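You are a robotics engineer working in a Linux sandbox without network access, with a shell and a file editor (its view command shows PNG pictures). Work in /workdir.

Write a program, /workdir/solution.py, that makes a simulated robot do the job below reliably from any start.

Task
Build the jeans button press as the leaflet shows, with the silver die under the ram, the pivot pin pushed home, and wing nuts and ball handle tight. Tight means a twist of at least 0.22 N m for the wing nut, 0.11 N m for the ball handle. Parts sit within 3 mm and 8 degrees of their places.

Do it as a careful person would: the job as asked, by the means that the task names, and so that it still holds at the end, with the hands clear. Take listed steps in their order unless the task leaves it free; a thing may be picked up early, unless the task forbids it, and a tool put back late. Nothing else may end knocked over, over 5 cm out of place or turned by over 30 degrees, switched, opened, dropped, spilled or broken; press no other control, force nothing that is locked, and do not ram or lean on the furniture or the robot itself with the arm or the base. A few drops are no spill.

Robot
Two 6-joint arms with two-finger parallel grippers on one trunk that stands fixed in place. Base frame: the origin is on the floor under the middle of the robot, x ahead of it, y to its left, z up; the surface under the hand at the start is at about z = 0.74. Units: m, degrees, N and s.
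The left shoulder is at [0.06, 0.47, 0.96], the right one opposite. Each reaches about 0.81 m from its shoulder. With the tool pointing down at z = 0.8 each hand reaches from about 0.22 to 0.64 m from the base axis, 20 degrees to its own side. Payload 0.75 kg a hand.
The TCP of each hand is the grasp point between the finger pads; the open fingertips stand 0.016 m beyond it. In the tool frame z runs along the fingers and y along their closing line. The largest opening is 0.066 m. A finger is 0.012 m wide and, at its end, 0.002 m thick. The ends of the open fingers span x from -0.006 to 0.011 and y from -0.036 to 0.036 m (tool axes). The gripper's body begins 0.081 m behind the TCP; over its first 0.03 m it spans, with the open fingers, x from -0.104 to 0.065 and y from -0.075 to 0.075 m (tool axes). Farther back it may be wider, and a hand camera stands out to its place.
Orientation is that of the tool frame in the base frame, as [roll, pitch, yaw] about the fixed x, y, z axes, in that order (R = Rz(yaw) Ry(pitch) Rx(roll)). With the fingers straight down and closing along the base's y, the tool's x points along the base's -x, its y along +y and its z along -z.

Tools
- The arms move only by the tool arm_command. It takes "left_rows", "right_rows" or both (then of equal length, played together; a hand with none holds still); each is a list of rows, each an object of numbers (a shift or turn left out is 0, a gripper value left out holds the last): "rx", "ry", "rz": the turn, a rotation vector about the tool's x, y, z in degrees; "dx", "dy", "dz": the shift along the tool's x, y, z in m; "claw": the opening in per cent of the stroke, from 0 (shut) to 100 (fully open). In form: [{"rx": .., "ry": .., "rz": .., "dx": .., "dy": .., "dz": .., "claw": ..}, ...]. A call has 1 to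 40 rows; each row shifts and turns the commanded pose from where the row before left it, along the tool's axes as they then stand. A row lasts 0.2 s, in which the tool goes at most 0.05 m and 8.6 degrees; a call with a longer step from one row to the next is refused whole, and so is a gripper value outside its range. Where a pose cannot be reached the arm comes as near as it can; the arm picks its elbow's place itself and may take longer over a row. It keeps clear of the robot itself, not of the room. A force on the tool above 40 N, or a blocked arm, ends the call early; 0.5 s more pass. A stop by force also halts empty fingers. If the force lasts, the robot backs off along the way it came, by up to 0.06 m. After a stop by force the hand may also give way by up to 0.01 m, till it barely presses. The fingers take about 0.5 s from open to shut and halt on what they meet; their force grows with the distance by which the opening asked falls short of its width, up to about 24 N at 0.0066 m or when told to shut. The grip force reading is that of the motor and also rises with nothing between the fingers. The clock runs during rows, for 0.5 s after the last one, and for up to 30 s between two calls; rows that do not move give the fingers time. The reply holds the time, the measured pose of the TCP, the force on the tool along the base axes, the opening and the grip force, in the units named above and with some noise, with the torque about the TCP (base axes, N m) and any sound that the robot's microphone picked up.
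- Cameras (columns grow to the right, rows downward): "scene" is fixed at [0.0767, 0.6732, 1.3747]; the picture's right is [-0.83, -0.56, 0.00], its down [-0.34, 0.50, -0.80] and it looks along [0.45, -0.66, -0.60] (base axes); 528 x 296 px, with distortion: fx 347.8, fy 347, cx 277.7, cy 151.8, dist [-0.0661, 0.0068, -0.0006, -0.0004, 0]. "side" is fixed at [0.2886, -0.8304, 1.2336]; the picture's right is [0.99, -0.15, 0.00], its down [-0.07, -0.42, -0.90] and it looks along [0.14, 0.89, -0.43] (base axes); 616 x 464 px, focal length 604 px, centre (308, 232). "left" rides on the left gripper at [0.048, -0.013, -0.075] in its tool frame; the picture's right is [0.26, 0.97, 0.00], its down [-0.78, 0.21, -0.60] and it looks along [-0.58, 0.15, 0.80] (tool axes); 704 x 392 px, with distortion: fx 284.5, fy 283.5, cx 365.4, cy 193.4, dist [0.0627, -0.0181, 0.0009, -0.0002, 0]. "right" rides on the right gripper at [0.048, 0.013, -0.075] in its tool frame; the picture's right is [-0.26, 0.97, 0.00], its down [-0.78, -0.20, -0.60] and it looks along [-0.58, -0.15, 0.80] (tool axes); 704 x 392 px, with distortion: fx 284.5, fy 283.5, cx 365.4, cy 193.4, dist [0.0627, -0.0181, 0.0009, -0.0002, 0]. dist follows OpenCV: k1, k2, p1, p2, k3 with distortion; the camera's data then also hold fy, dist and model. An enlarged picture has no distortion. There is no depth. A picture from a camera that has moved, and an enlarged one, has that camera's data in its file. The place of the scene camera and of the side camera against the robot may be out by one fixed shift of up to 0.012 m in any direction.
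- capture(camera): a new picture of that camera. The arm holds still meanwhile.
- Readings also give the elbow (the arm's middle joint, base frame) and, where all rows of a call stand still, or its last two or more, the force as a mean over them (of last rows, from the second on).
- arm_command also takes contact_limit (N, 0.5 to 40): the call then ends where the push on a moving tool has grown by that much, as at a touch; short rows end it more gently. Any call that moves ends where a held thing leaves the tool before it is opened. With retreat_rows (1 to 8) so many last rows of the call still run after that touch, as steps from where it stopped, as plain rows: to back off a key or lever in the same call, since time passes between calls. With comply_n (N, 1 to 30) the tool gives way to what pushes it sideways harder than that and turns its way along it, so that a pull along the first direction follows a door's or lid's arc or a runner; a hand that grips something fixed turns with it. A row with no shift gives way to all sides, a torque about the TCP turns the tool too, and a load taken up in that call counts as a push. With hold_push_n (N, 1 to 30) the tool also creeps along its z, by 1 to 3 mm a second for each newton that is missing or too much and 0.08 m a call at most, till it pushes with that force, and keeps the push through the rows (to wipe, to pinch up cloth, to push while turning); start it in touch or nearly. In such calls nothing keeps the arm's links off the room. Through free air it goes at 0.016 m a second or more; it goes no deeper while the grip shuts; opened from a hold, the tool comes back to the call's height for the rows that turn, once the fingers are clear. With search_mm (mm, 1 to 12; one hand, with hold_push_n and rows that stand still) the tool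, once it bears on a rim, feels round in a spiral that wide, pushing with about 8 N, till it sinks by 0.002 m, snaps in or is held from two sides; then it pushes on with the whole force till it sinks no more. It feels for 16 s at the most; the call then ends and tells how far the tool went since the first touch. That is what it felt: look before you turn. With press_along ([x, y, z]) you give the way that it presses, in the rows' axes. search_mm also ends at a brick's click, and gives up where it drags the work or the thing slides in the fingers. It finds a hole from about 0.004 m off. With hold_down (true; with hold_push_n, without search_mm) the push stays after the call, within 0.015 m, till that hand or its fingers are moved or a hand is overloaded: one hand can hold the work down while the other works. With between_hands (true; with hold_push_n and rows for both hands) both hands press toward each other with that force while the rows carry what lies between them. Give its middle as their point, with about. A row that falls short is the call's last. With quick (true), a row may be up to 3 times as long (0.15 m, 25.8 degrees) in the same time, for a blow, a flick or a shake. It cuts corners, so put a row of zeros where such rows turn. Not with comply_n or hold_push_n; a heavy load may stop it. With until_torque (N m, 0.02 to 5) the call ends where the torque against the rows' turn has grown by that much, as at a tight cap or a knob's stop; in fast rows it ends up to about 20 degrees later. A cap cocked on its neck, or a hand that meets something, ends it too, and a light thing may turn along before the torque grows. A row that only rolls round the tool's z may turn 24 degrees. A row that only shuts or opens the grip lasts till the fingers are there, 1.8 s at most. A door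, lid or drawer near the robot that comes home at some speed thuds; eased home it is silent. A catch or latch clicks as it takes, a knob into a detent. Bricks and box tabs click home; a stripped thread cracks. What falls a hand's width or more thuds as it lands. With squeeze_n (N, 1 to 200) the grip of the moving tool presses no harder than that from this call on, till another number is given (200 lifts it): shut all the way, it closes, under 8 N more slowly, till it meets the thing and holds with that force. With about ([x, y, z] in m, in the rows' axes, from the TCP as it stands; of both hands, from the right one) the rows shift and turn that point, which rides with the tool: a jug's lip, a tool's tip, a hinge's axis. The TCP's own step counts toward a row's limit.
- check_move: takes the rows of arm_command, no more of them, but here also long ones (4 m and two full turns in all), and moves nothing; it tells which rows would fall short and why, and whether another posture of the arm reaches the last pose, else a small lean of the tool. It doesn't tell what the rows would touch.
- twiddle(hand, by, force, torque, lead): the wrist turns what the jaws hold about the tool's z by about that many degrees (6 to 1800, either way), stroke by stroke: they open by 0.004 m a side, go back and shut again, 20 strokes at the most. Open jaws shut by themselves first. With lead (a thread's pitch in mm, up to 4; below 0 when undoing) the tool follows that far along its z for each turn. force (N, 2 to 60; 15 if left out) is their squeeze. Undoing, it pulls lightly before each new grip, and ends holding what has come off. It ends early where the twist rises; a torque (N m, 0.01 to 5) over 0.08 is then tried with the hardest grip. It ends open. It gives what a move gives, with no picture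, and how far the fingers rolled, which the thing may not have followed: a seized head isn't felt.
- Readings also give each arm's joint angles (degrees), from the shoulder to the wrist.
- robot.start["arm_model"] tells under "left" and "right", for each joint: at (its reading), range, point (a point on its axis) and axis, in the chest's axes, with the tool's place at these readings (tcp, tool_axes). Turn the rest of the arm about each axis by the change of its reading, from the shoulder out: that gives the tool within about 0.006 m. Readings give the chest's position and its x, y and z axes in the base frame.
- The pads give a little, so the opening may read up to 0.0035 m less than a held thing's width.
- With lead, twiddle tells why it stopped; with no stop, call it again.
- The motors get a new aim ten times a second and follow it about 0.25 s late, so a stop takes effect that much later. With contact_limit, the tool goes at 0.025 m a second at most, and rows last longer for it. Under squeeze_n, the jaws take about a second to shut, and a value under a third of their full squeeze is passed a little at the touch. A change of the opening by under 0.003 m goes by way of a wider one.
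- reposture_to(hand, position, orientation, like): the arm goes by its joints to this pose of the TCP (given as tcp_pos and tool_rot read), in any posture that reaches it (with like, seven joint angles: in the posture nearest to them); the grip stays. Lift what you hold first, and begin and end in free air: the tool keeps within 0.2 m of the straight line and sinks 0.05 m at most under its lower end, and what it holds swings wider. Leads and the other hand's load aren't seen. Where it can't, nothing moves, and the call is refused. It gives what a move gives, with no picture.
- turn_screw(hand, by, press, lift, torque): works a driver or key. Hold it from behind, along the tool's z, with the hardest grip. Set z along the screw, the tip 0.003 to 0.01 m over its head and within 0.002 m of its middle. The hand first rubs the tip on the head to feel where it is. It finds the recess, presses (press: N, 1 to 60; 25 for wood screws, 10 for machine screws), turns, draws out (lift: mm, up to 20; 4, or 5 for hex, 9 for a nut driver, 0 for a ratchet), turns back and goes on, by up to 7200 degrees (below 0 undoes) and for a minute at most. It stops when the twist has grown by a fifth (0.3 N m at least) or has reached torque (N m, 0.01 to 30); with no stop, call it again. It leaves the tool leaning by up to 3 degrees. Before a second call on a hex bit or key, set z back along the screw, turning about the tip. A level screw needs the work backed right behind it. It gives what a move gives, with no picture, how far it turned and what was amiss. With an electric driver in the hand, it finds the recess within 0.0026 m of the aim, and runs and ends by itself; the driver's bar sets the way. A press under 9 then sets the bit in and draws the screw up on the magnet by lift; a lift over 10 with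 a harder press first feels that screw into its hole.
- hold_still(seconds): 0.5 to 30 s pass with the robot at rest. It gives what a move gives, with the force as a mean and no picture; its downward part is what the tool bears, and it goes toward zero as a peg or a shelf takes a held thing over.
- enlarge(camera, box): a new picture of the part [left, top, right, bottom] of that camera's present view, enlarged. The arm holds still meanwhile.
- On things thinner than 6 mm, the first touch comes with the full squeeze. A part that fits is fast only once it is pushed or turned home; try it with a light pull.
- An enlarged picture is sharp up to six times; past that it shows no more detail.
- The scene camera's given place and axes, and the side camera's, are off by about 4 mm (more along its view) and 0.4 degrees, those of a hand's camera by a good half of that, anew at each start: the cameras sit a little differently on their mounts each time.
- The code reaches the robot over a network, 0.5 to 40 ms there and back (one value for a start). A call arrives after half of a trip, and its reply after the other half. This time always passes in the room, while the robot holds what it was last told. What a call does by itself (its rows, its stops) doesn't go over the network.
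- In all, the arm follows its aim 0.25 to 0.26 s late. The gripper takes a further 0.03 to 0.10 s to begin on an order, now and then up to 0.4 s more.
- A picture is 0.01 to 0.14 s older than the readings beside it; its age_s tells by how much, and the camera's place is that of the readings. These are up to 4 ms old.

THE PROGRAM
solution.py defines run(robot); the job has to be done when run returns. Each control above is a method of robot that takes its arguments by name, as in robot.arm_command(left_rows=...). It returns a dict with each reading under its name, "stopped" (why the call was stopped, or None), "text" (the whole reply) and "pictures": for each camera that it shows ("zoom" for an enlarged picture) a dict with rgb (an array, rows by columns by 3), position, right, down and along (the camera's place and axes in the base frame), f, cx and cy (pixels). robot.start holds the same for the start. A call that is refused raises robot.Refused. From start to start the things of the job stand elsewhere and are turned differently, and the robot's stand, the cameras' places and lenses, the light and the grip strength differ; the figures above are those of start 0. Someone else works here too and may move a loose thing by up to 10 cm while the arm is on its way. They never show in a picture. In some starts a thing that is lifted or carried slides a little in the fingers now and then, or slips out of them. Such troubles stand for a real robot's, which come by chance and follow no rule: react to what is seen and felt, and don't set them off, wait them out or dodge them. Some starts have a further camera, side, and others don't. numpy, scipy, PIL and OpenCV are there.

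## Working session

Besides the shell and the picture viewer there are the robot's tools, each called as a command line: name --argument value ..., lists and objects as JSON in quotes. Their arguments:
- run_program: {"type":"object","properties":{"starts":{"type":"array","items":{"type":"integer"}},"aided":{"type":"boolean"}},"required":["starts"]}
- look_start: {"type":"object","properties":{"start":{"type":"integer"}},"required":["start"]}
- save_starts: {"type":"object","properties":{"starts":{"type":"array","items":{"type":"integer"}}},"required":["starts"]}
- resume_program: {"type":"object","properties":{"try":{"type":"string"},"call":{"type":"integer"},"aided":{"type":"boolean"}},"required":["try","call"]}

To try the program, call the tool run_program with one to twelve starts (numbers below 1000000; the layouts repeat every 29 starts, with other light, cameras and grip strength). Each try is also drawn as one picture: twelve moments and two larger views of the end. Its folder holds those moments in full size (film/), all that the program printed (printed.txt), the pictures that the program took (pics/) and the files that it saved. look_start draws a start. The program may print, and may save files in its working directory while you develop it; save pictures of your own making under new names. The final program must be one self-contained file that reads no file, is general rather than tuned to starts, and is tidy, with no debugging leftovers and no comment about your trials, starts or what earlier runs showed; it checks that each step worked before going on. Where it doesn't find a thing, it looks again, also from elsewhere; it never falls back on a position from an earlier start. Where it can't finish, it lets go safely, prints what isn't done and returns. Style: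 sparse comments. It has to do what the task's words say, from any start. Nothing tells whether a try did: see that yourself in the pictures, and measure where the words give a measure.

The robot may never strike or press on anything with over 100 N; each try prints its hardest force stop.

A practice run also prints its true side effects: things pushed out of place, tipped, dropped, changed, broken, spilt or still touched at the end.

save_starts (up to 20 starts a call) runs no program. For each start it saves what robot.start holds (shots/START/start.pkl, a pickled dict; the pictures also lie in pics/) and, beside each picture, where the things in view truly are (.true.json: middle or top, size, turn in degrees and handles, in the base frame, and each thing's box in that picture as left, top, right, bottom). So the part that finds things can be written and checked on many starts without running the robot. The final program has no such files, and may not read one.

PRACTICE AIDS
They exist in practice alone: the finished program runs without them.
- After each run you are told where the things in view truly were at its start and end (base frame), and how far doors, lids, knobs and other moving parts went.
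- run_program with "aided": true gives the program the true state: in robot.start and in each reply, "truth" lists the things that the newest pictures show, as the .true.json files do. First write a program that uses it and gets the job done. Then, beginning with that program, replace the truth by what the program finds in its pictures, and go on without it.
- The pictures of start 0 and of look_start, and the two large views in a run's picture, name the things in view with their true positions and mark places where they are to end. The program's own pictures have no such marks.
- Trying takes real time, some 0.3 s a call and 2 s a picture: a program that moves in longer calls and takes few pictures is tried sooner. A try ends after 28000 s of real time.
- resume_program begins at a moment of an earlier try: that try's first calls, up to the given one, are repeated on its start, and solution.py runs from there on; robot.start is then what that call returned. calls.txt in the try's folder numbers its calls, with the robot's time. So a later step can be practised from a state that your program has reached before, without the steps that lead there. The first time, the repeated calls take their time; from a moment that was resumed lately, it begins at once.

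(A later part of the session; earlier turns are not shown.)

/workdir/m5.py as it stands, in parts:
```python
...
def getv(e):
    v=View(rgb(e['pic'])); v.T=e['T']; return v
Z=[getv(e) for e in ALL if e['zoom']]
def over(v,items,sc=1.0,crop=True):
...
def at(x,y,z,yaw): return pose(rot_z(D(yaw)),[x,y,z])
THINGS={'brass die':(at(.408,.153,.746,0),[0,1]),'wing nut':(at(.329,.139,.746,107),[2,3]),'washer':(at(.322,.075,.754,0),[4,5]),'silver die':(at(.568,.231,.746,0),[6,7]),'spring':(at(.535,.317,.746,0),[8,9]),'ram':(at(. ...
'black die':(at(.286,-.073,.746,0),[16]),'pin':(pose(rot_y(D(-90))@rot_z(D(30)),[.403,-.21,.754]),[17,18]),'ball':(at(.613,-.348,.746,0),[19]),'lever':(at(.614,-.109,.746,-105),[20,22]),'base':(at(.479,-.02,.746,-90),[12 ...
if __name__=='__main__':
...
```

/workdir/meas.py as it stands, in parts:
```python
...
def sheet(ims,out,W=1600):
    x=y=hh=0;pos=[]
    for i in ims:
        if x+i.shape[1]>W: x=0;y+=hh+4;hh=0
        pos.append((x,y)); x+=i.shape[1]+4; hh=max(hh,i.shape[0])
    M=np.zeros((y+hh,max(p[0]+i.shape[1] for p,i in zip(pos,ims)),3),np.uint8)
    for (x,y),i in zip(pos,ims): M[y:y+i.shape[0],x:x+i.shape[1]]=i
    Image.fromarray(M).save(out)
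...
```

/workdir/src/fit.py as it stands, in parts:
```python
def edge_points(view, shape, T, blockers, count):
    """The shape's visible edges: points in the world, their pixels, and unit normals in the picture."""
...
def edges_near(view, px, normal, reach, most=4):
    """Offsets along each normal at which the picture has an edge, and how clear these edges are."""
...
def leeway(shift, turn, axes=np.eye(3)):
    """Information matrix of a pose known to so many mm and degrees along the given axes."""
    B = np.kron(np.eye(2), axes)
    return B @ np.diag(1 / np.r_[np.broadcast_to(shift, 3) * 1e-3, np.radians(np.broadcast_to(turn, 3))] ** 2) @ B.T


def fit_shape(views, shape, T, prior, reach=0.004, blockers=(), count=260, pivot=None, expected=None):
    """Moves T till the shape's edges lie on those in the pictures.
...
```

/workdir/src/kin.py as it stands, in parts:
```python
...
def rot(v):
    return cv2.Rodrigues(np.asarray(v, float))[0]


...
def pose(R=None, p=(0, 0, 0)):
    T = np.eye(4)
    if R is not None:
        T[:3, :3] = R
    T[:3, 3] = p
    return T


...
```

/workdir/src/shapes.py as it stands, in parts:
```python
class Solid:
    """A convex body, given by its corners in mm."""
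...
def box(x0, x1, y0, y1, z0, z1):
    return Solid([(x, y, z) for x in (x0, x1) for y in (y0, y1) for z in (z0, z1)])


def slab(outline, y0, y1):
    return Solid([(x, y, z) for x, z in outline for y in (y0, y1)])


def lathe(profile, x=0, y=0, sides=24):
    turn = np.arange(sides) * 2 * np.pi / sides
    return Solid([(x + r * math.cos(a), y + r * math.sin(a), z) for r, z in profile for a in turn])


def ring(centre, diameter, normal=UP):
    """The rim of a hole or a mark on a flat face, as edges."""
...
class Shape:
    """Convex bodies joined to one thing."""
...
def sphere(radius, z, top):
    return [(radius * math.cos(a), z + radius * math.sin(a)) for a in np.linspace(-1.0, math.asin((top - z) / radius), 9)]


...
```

View /workdir/tmp/a.png

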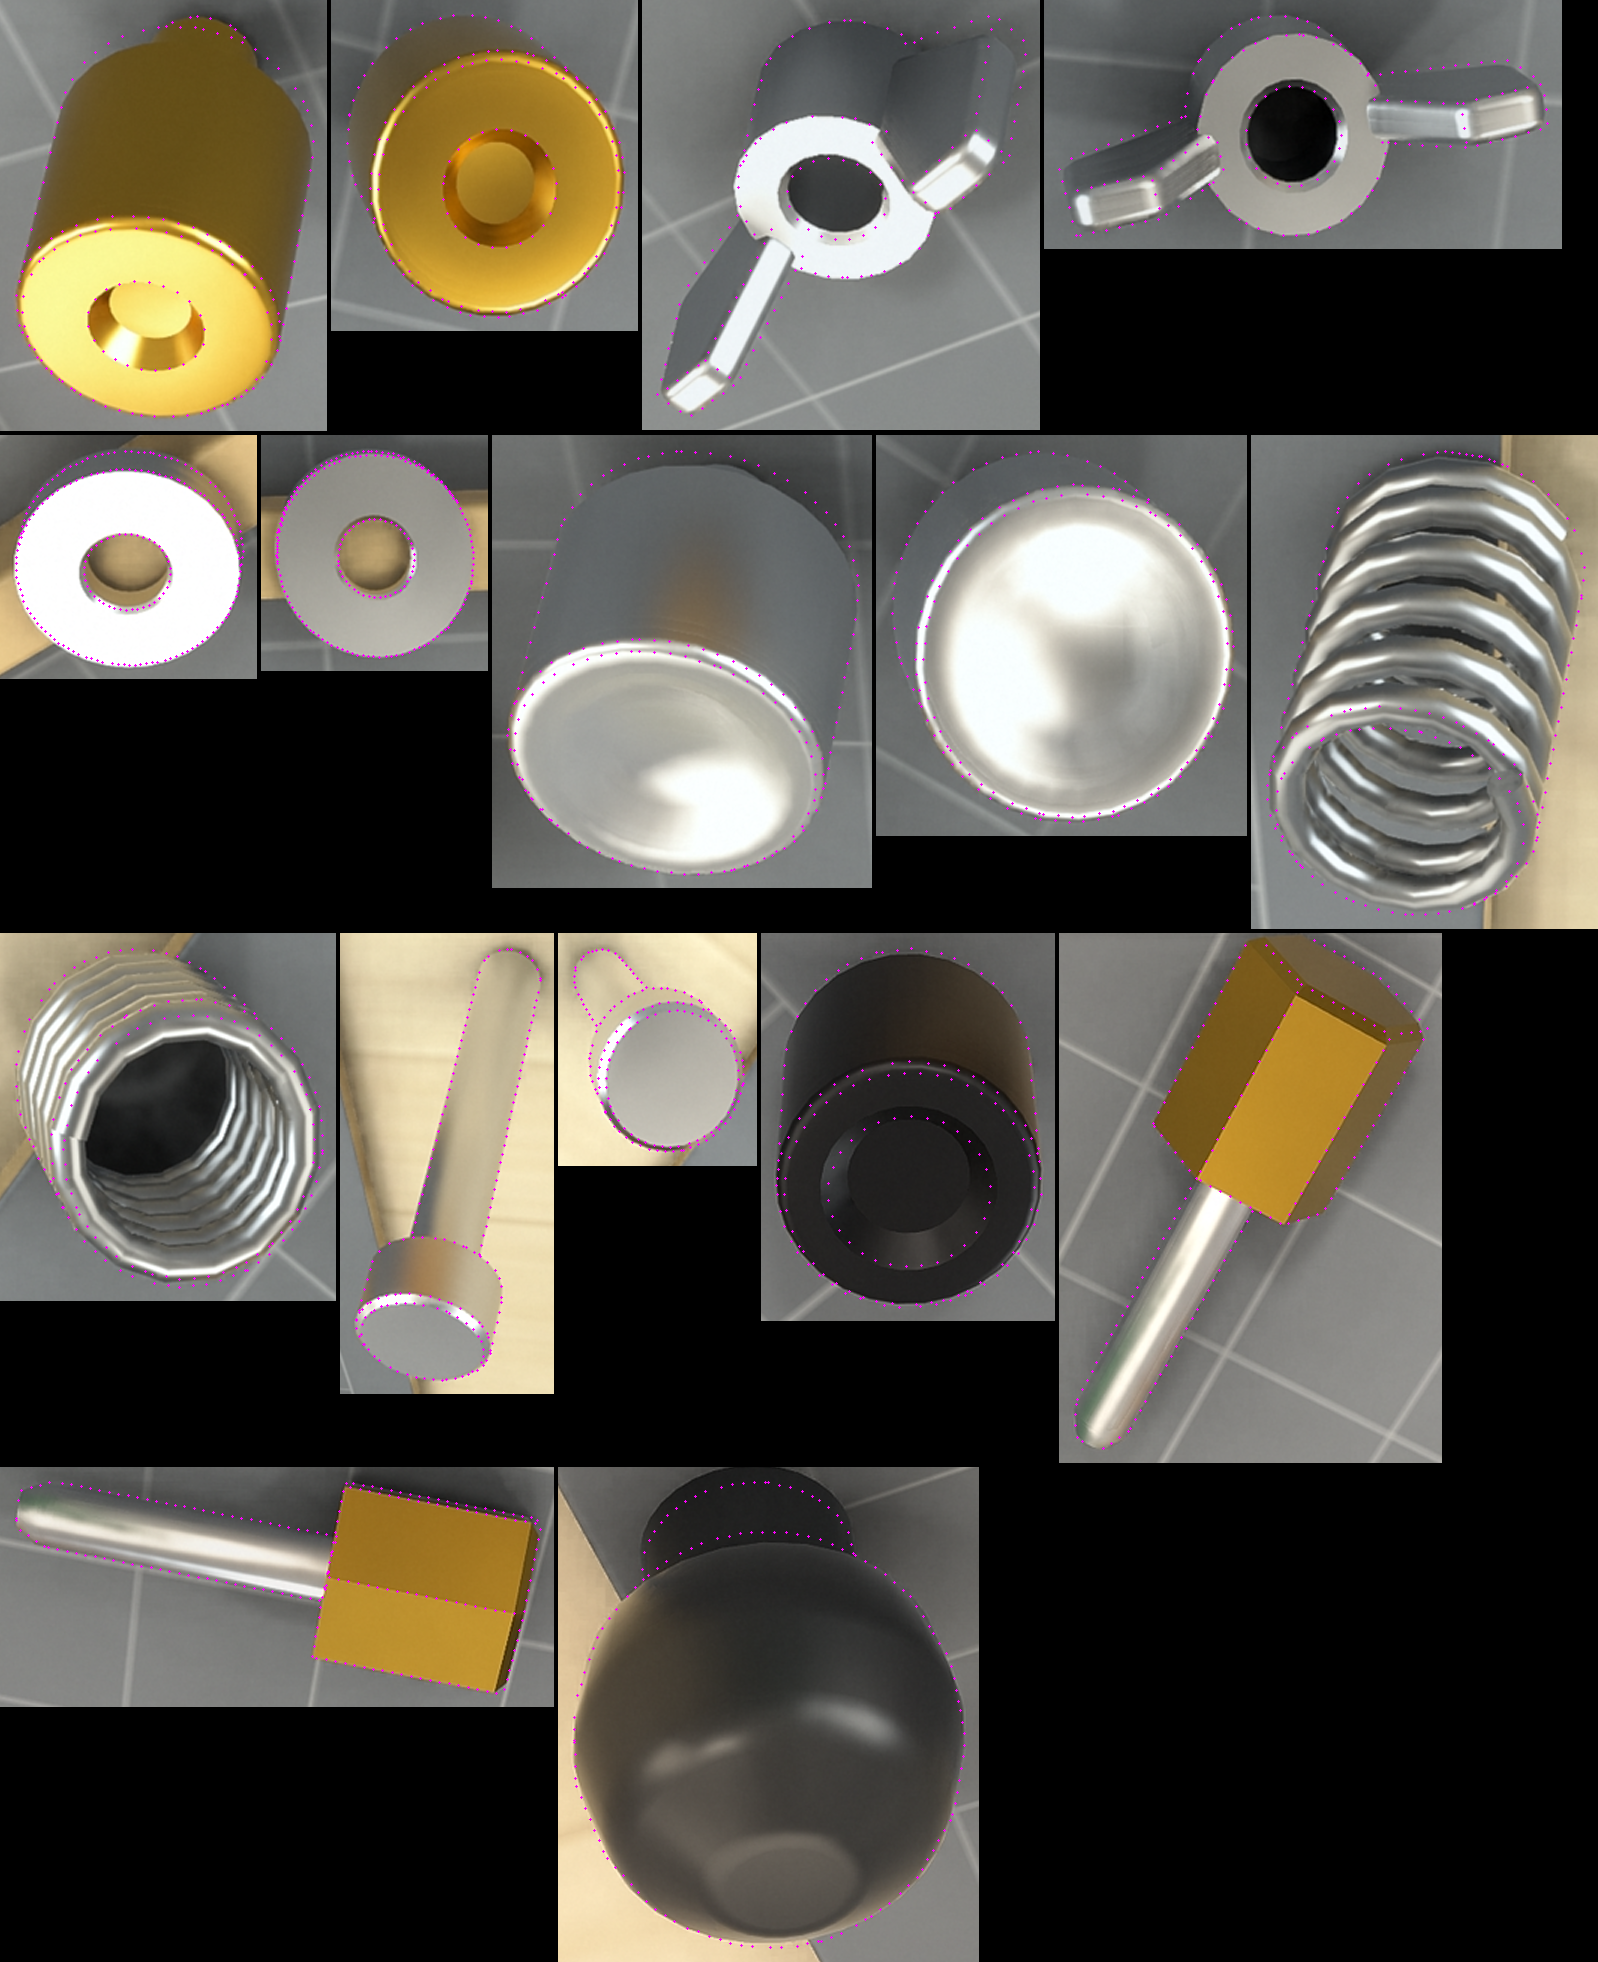

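```bash
cd /workdir; python3 m5.py 1.3 lever base frame
```

```text
lever [ 0.31 -0.26  0.04] [-0.19 -0.12 -0.22] 0.64 495 0.03
base [ 0.24  0.41 -0.29] [-0.08  0.11 -0.04] 0.5 576 0.06
frame [0.08 0.41 0.19] [-0.16  0.   -0.39] 0.56 2337 0.16
```

View /workdir/tmp/a.png

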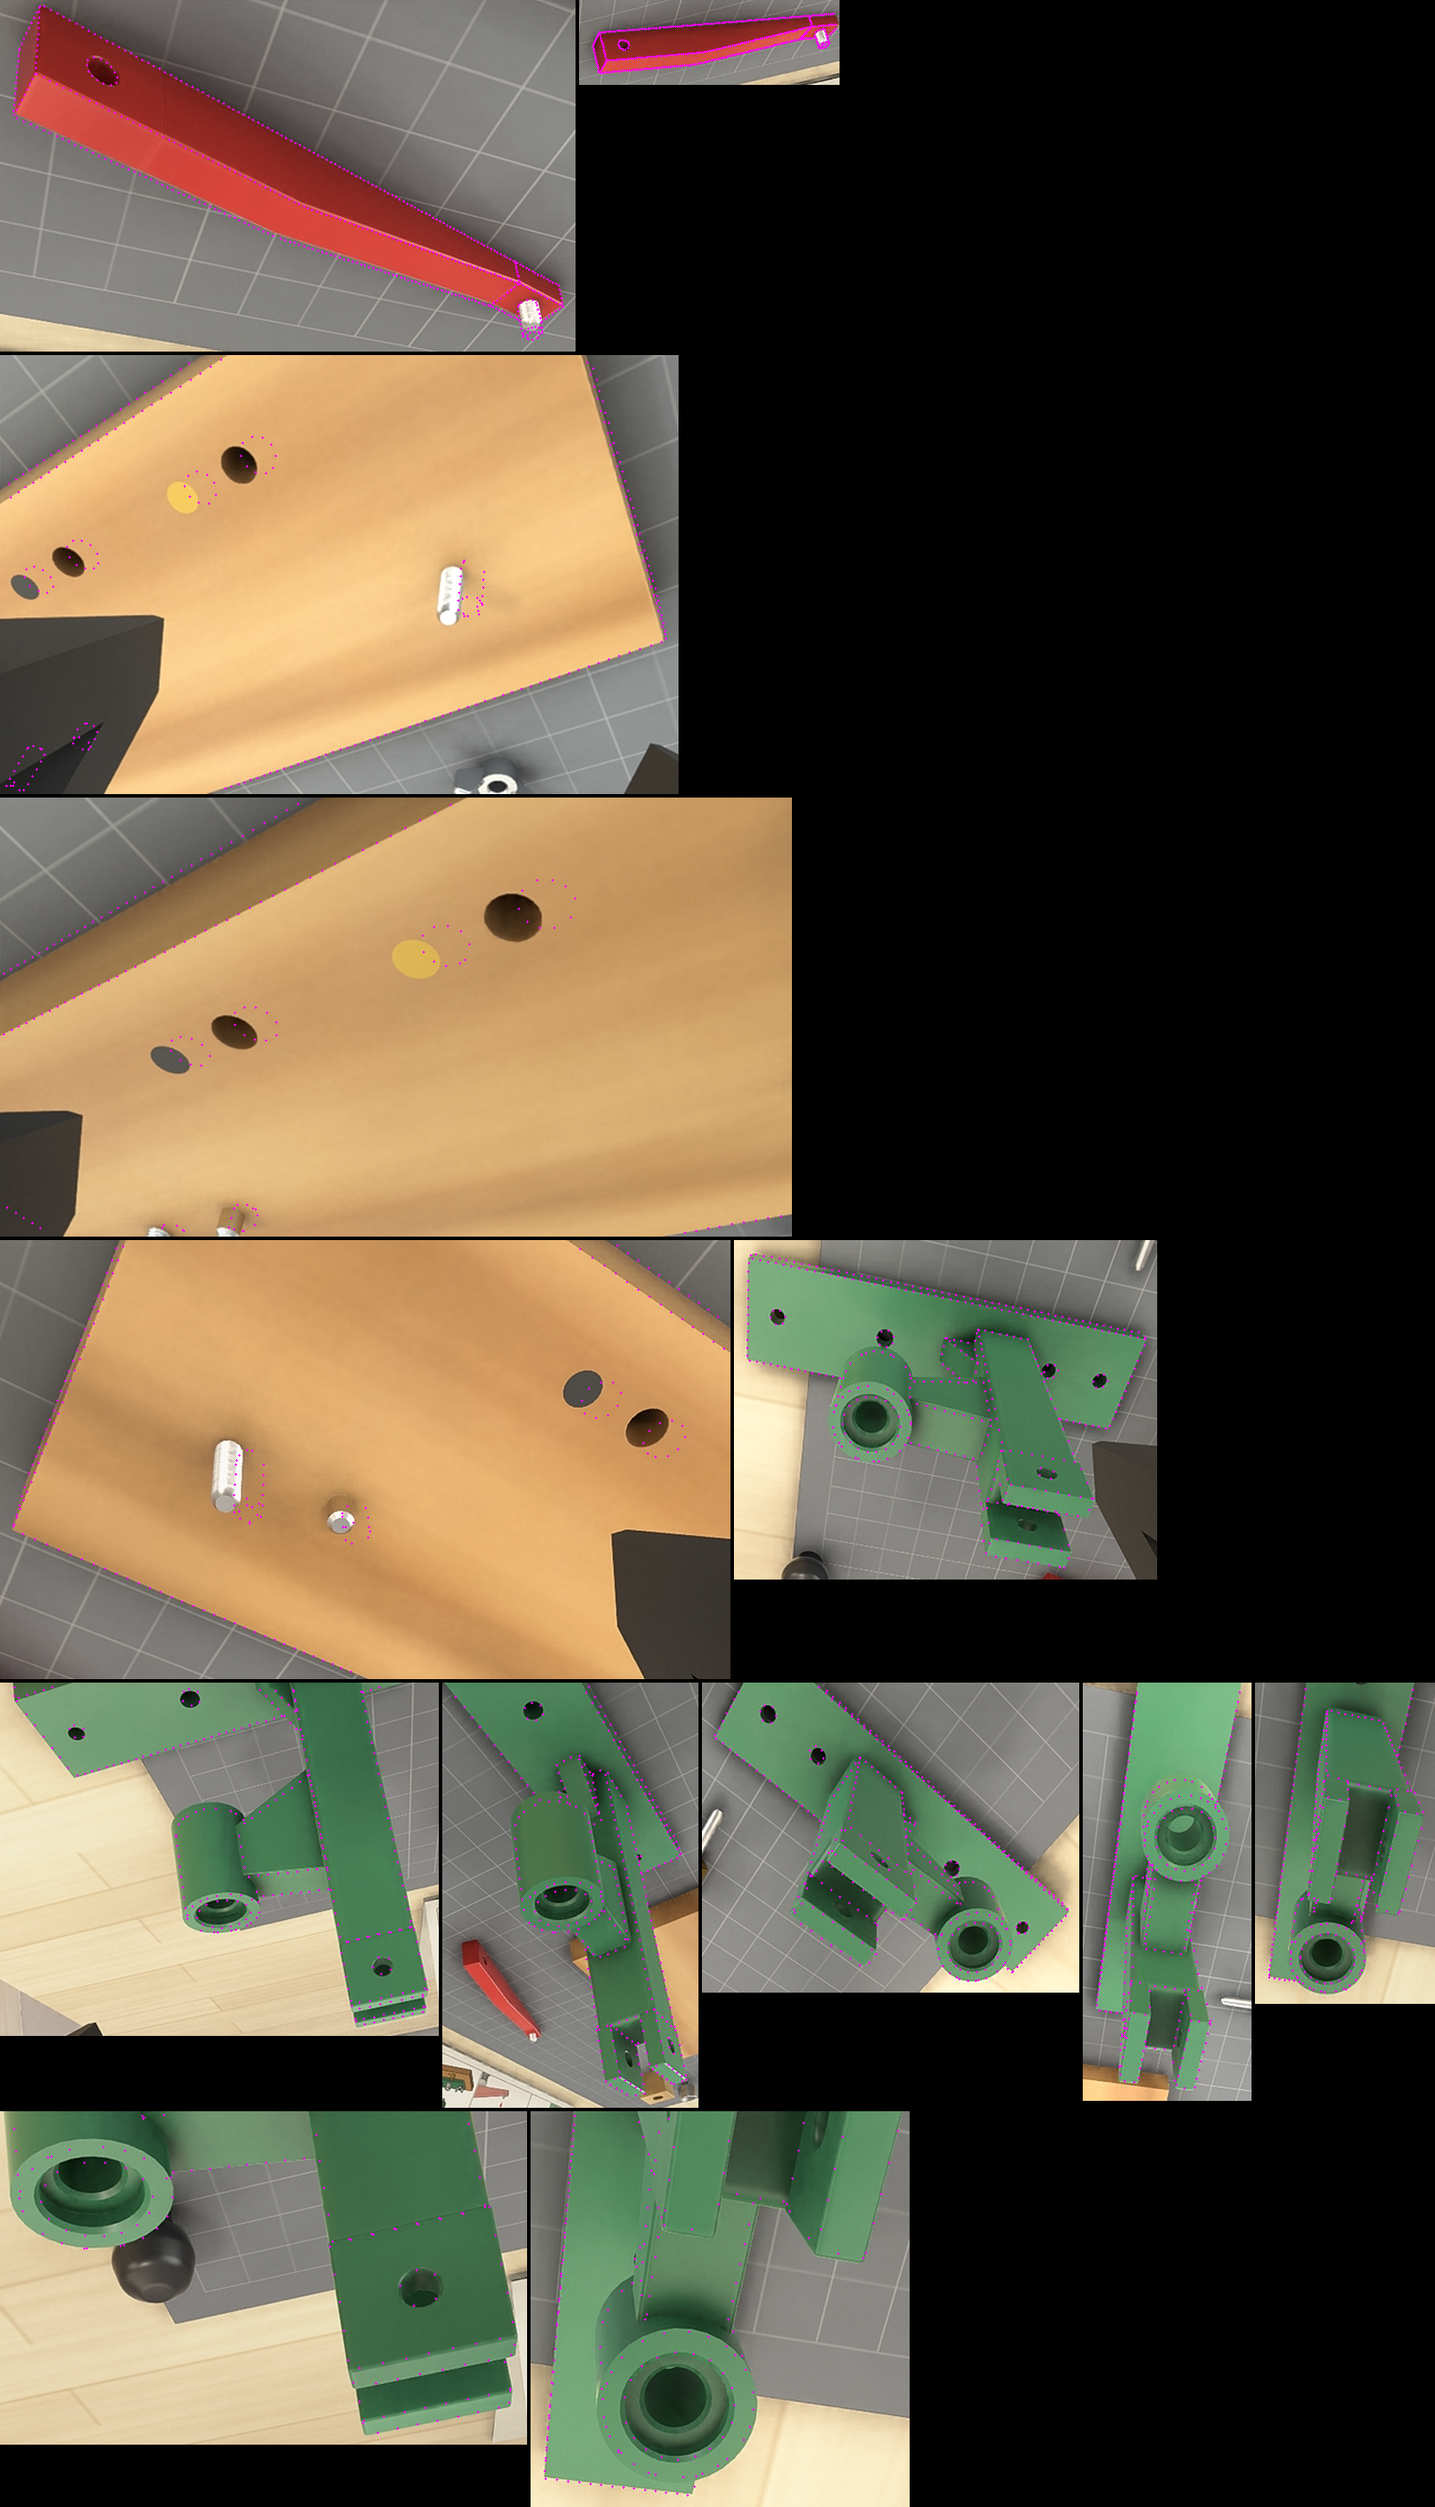

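```bash
cd /workdir; cat > m6.py <<'E'
from m5 import *
from types import SimpleNamespace as NS
def base(p): return Shape([box(-p.L,p.L,-p.W,p.W,0,p.H)]+[lathe([(p.r,p.H),(p.r,p.top-1),(p.r-1,p.top)],p.o+x,p.y,12) for x in(-p.s,p.s)]+[lathe([(3,p.H),(3,p.dt-1),(2,p.dt)],p.o+p.d,p.y,12)],
   [ring((x,p.hy,p.H),d) for x,d in((p.h1,p.hd),(p.h2,p.hd),(p.h1+p.dx,p.dd),(p.h2+p.dx,p.dd))])
def frame(p): return Shape([box(-p.L,p.L,-p.W,p.W,0,p.H),box(p.c0,p.c1,-p.cw,p.cw,p.H,p.ct),box(p.f0,p.f1,p.fi,p.fo,p.ct,p.ft),box(p.f0,p.f1,-p.fo,-p.fi,p.ct,p.ft),
   slab([(p.g0,p.H),(p.c0,p.H),(p.c0,p.gt)],-p.gw,p.gw),slab([(-17,p.a0),(p.c0,p.a1),(p.c0,p.a2),(-17,p.a3)],-p.aw,p.aw),lathe([(p.br,p.b0),(p.br,p.b1)],p.bx)],
   [ring((x,0,p.H),d) for x,d in((-p.s,p.hd),(p.s,p.hd),(p.d,p.hd),(p.dx,p.dd))]+[ring((p.bx,0,p.b1),p.cb),ring((p.px,-p.fo,p.pz),p.pd,(0,-1,0)),ring((p.px,p.fo,p.pz),p.pd,(0,1,0))])
def lever(p): return Shape([slab([(-p.L,0),(-p.L,p.h0),(p.x1,p.h0),(p.x1,0)],-p.w,p.w),slab([(p.x1,0),(p.x1,p.h0),(p.x2,p.h1),(p.L,p.h1),(p.L,0)],-p.w,p.w),lathe([(3,p.h0),(3,p.top-1),(2,p.top)],p.sx,0,12)],[ring((p.hx,p.w*s,p.hz),p.hd,(0,s,0)) for s in(-1,1)])
def mdie(p): return Shape([lathe([(p.rs-0.6,0),(p.rs,0.6),(p.rs,p.s)]),lathe([(p.r,p.s),(p.r,p.H-p.c),(p.r-p.c,p.H)])],[ring((0,0,p.H),p.d)] if p.d>1 else [])
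def nut(p):
    W=[(6,p.z0),(7,p.z0),(p.R,p.z1),(p.R,p.H),(p.x1,p.H),(p.x2,p.h)]
    return Shape([lathe([(p.r,0),(p.r,p.h)]),slab(W,-p.t,p.t),slab([(-x,z) for x,z in W],-p.t,p.t)],[ring((0,0,p.h),p.d)])
def ram(p): return Shape([lathe([(p.rs-1,0),(p.rs,1),(p.rs,p.s)]),lathe([(p.r,p.s),(p.r,p.H-p.c),(p.r-p.c,p.H)])])
def pin(p): return Shape([lathe([(p.r0,0),(p.r,p.t),(p.r,p.s)]),lathe([(p.R,p.s),(p.R,p.H-1),(p.R-1,p.H)],sides=6)])
def ball(p): return Shape([lathe([(p.rn,0),(p.rn,p.z-10)]),lathe(sphere(p.r,p.z,p.z+p.r-1.3))])
def washer(p): return Shape([lathe([(p.r,0),(p.r,p.H)])],[ring((0,0,p.H),p.d)])
def spring(p): return Shape([lathe([(p.r-.8,0),(p.r,1),(p.r,p.H-1),(p.r-.8,p.H)])],[ring((0,0,p.H-1),p.d)])
M={'base':(base,dict(L=125,W=55,H=20,r=3,top=39,o=5,s=85,y=13,dt=27,d=58,hy=-35,h1=-45,h2=15,dx=18,hd=8.6,dd=8)),
'frame':(frame,dict(L=100,W=24,H=10,c0=15,c1=41,cw=13,ct=146,f0=14.4,f1=41.6,fi=6.8,fo=13.4,ft=170,g0=0,gt=40,gw=6,a0=85,a1=70,a2=112,a3=107,aw=8,br=15,b0=78,b1=115,bx=-30,s=85,hd=7.3,d=58,dx=-30,dd=8.6,cb=22,px=28,pz=158,pd=6.8)),
'lever':(lever,dict(L=82,h0=8,x1=-62,x2=17,h1=20,w=6,top=17,sx=-72,hx=68.4,hz=10,hd=6.8)),
'brass die':(mdie,dict(rs=4,s=9.5,r=9,H=25.5,c=.6,d=8)),'silver die':(mdie,dict(rs=4,s=9.5,r=11,H=25.5,c=.6,d=0)),'black die':(mdie,dict(rs=4,s=9.5,r=9,H=25.5,c=.6,d=12)),
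'wing nut':(nut,dict(z0=1,R=17,z1=7,H=17.5,x1=11,x2=5.5,h=9,r=7,t=1.5,d=7.6)),'ram':(ram,dict(rs=5.85,s=74,r=11,H=86,c=1)),'pin':(pin,dict(r0=1.8,r=3.1,t=3,s=31,R=9.2,H=50)),
'ball':(ball,dict(rn=9,z=20,r=16)),'washer':(washer,dict(r=9,H=2,d=7)),'spring':(spring,dict(r=9.5,H=26,d=14))}
THINGS['wing nut'][1].append(3)
def score(views,sh,T,sig,n):
    s=0;c=0
    for v in views:
        P,px,nr=edge_points(v,sh,T,[],n)
        if len(P)<4: continue
        sc=v.f[0]/np.linalg.norm(P.mean(0)-v.T[:3,3])*1e-3
        w,cl=edges_near(v,px,nr,max(3,2.5*sig*sc)); s+=np.max(cl*np.exp(-.5*(w/max(sig*sc,0.7))**2),1).sum(); c+=len(P)
    return s/c
for k in sys.argv[1:]:
    f,p=M[k]; T0,ix=THINGS[k]; T=T0; V=[Z[i] for i in ix]; n=2000 if k in('frame','base') else 700
    for sig in(0.8,0.4,0.25):
        T=fit_shape(V,f(NS(**p)),T,leeway((3,3,0.15),(0.1,0.1,10)),0.0015,count=600,expected=T0)[0]
        for a in p:
            if p[a]==0 and a=='d': continue
            ds=np.array([-2,-1,0,1,2])*sig*0.7
            try: sc=np.array([score(V,f(NS(**{**p,a:p[a]+d})),T,sig,n) for d in ds])
            except Exception: continue
            w=np.exp((sc-sc.max())/(np.ptp(sc)+1e-4)*5); p[a]+=float(w@ds/w.sum())
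    print(k,' '.join(f'{a}={v:.1f}' for a,v in p.items()),round(score(V,f(NS(**p)),T,0.25,n),2),np.round((T[:3,3]-T0[:3,3])*1e3,1),flush=True)
E
export OMP_NUM_THREADS=1 OPENBLAS_NUM_THREADS=1; (python3 m6.py frame > tmp/o1 &  python3 m6.py base lever 'brass die' 'silver die' 'black die' 'wing nut' ram pin ball washer spring > tmp/o2; wait); cat tmp/o1 tmp/o2; python3 - <<'E'
import json
for t in json.load(open('/workdir/shots/0/pics/000_side.true.json'))['things']: print(t['name'],t['size'],t['foot_top_z'],{k:v for k,v in t.items() if k not in('name','size','foot_top_z','centre','yaw','tilt','box')})
E
```

```text
frame L=99.8 W=24.1 H=9.7 c0=14.3 c1=41.6 cw=13.0 ct=145.9 f0=14.2 f1=41.9 fi=6.6 fo=13.5 ft=170.2 g0=0.6 gt=38.5 gw=6.0 a0=85.9 a1=68.9 a2=111.1 a3=106.7 aw=9.5 br=16.0 b0=76.5 b1=115.0 bx=-30.6 s=85.0 hd=6.9 d=56.8 dx=-30.2 dd=8.3 cb=22.9 px=28.0 pz=158.5 pd=6.2 0.48 [0.1 0.4 0.2]
base L=124.7 W=54.8 H=19.9 r=2.9 top=39.2 o=5.1 s=84.8 y=12.8 dt=27.1 d=56.8 hy=-34.9 h1=-44.7 h2=15.0 dx=18.2 hd=8.6 dd=7.8 0.67 [ 0.1  0.  -0. ]
lever L=81.9 h0=7.4 x1=-62.0 x2=18.2 h1=19.5 w=5.6 top=15.5 sx=-72.3 hx=68.1 hz=10.1 hd=6.4 0.55 [-0.3 -0.4  0.5]
brass die rs=3.7 s=9.2 r=8.9 H=25.5 c=0.3 d=7.9 0.68 [ 0.2 -0.2 -0. ]
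silver die rs=3.5 s=9.4 r=11.0 H=25.4 c=0.1 d=0.0 0.67 [ 0.3  0.1 -0.2]
black die rs=2.9 s=9.6 r=9.0 H=25.4 c=0.2 d=12.0 0.72 [ 0.1 -0.2 -0.1]
wing nut z0=0.4 R=16.7 z1=8.0 H=17.0 x1=10.9 x2=6.2 h=8.8 r=7.1 t=1.2 d=6.6 0.57 [ 0.3 -0.1  0. ]
ram rs=6.0 s=73.8 r=11.0 H=85.8 c=1.0 0.57 [-0.   0.7  0.1]
pin r0=1.7 r=2.7 t=1.7 s=31.0 R=9.2 H=50.0 0.68 [ 0.2  0.1 -0.1]
ball rn=9.0 z=20.8 r=15.6 0.6 [0.1 0.3 0.1]
washer r=9.1 H=2.2 d=7.5 0.66 [ 0.2 -0.   0.2]
spring r=9.1 H=25.1 d=14.0 0.5 [ 0.2  0.4 -0.3]
press frame [0.2, 0.048, 0.17] [0.746, 0.916] {}
washer [0.018, 0.018, 0.002] [0.754, 0.756] {}
washer [0.018, 0.018, 0.002] [0.754, 0.756] {}
button die [0.022, 0.022, 0.026] [0.746, 0.771] {}
rivet die [0.018, 0.018, 0.026] [0.746, 0.771] {}
eyelet die [0.018, 0.018, 0.026] [0.746, 0.771] {}
return spring [0.019, 0.019, 0.026] [0.746, 0.772] {}
press ram [0.022, 0.022, 0.086] [0.74, 0.826] {}
press lever [0.164, 0.012, 0.02] [0.746, 0.766] {}
pivot pin [0.018, 0.016, 0.05] [0.746, 0.762] {}
wing nut [0.034, 0.014, 0.018] [0.746, 0.764] {}
wing nut [0.034, 0.014, 0.018] [0.746, 0.764] {}
ball handle [0.032, 0.032, 0.035] [0.746, 0.781] {}
press base [0.25, 0.11, 0.039] [0.746, 0.785] {}
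grey project board [0.68, 0.42, 0.036] [0.74, 0.776] {}
```

```bash
cd /workdir; cat > m7.py <<'E'
import sys; a=sys.argv; sys.argv=a[:1]
from m6 import *
def fing(p,w):
    return Shape([Solid([(x,s*(w*500+y),z) for x,y,z in((p.x0,p.y0,p.z),(p.x1,p.y0,p.z),(p.x0,p.t,p.z),(p.x1,p.t,p.z),(p.xa,p.yi,-45),(p.xb,p.yi,-45),(p.xa,p.yo,-45),(p.xb,p.yo,-45))]) for s in(1,-1)])
p=dict(x0=-2.2,x1=8.3,y0=0,t=1.5,z=16.3,xa=-14,xb=21,yi=2.5,yo=20)
FZ=[e for e in ALL if e['zoom']][29:33]
V=[]
for e in FZ:
    v=getv(e); v.T=e['mount']; V.append((v,e['width']))
T=np.eye(4)
from scipy.optimize import minimize
names=list(p)
def cost(x,sig):
    q=NS(**dict(zip(names,x[:9]))); T=pose(rot(np.radians(x[10:13])*0.3),[0,x[9]*1e-3,0])
    return -sum(score([v],fing(q,w),T,sig,500) for v,w in V)+0.002*np.sum(x[10:13]**2)
x=np.r_[list(p.values()),np.zeros(4)]
for sig in(1,.6,.4,.25,.15,.15):
    for i in range(len(x)):
        ds=np.array([-2,-1,0,1,2])*sig*0.7*(2 if 5<=i<=8 else 1); sc=np.array([-cost(x+np.eye(len(x))[i]*d,sig) for d in ds])
        w=np.exp((sc-sc.max())/(np.ptp(sc)+1e-4)*5); x[i]+=w@ds/w.sum()
    print(dict(zip(names,np.round(x,2).tolist())),x[9:],cost(x,sig))
q=NS(**dict(zip(names,x[:9]))); T=pose(rot(np.radians(x[10:13])*0.3),[0,x[9]*1e-3,0])
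sheet([over(v,[(fing(q,w),T)],1.2,False) for v,w in V],'tmp/a.png',1750)
E
python3 m7.py
```

```text
{'x0': -1.51, 'x1': 9.35, 'y0': -0.1, 't': 2.42, 'z': 16.77, 'xa': -14.57, 'xb': 23.19, 'yi': 3.36, 'yo': 22.15} [ 0.11 -0.86 -0.96  0.39] -2.6961916359758575
{'x0': -1.7, 'x1': 8.94, 'y0': -0.15, 't': 2.23, 'z': 17.07, 'xa': -15.73, 'xb': 23.27, 'yi': 3.36, 'yo': 23.19} [ 0.15 -1.31 -0.5   0.1 ] -2.593632504857106
{'x0': -1.46, 'x1': 8.73, 'y0': -0.13, 't': 2.14, 'z': 17.29, 'xa': -16.2, 'xb': 23.2, 'yi': 3.44, 'yo': 23.92} [ 0.14 -1.03 -0.2   0.15] -2.496432405208881
{'x0': -1.43, 'x1': 8.63, 'y0': -0.1, 't': 2.01, 'z': 17.42, 'xa': -16.69, 'xb': 23.13, 'yi': 3.76, 'yo': 24.21} [ 0.18 -1.21  0.08 -0.08] -2.297455619376782
{'x0': -1.49, 'x1': 8.6, 'y0': -0.08, 't': 1.98, 'z': 17.51, 'xa': -16.99, 'xb': 23.05, 'yi': 4.15, 'yo': 24.4} [ 0.16 -1.36  0.15 -0.21] -2.036790838192107
{'x0': -1.55, 'x1': 8.58, 'y0': -0.06, 't': 1.93, 'z': 17.61, 'xa': -17.3, 'xb': 22.98, 'yi': 4.36, 'yo': 24.51} [ 0.17 -1.45  0.27 -0.35] -2.1114813080268005
```

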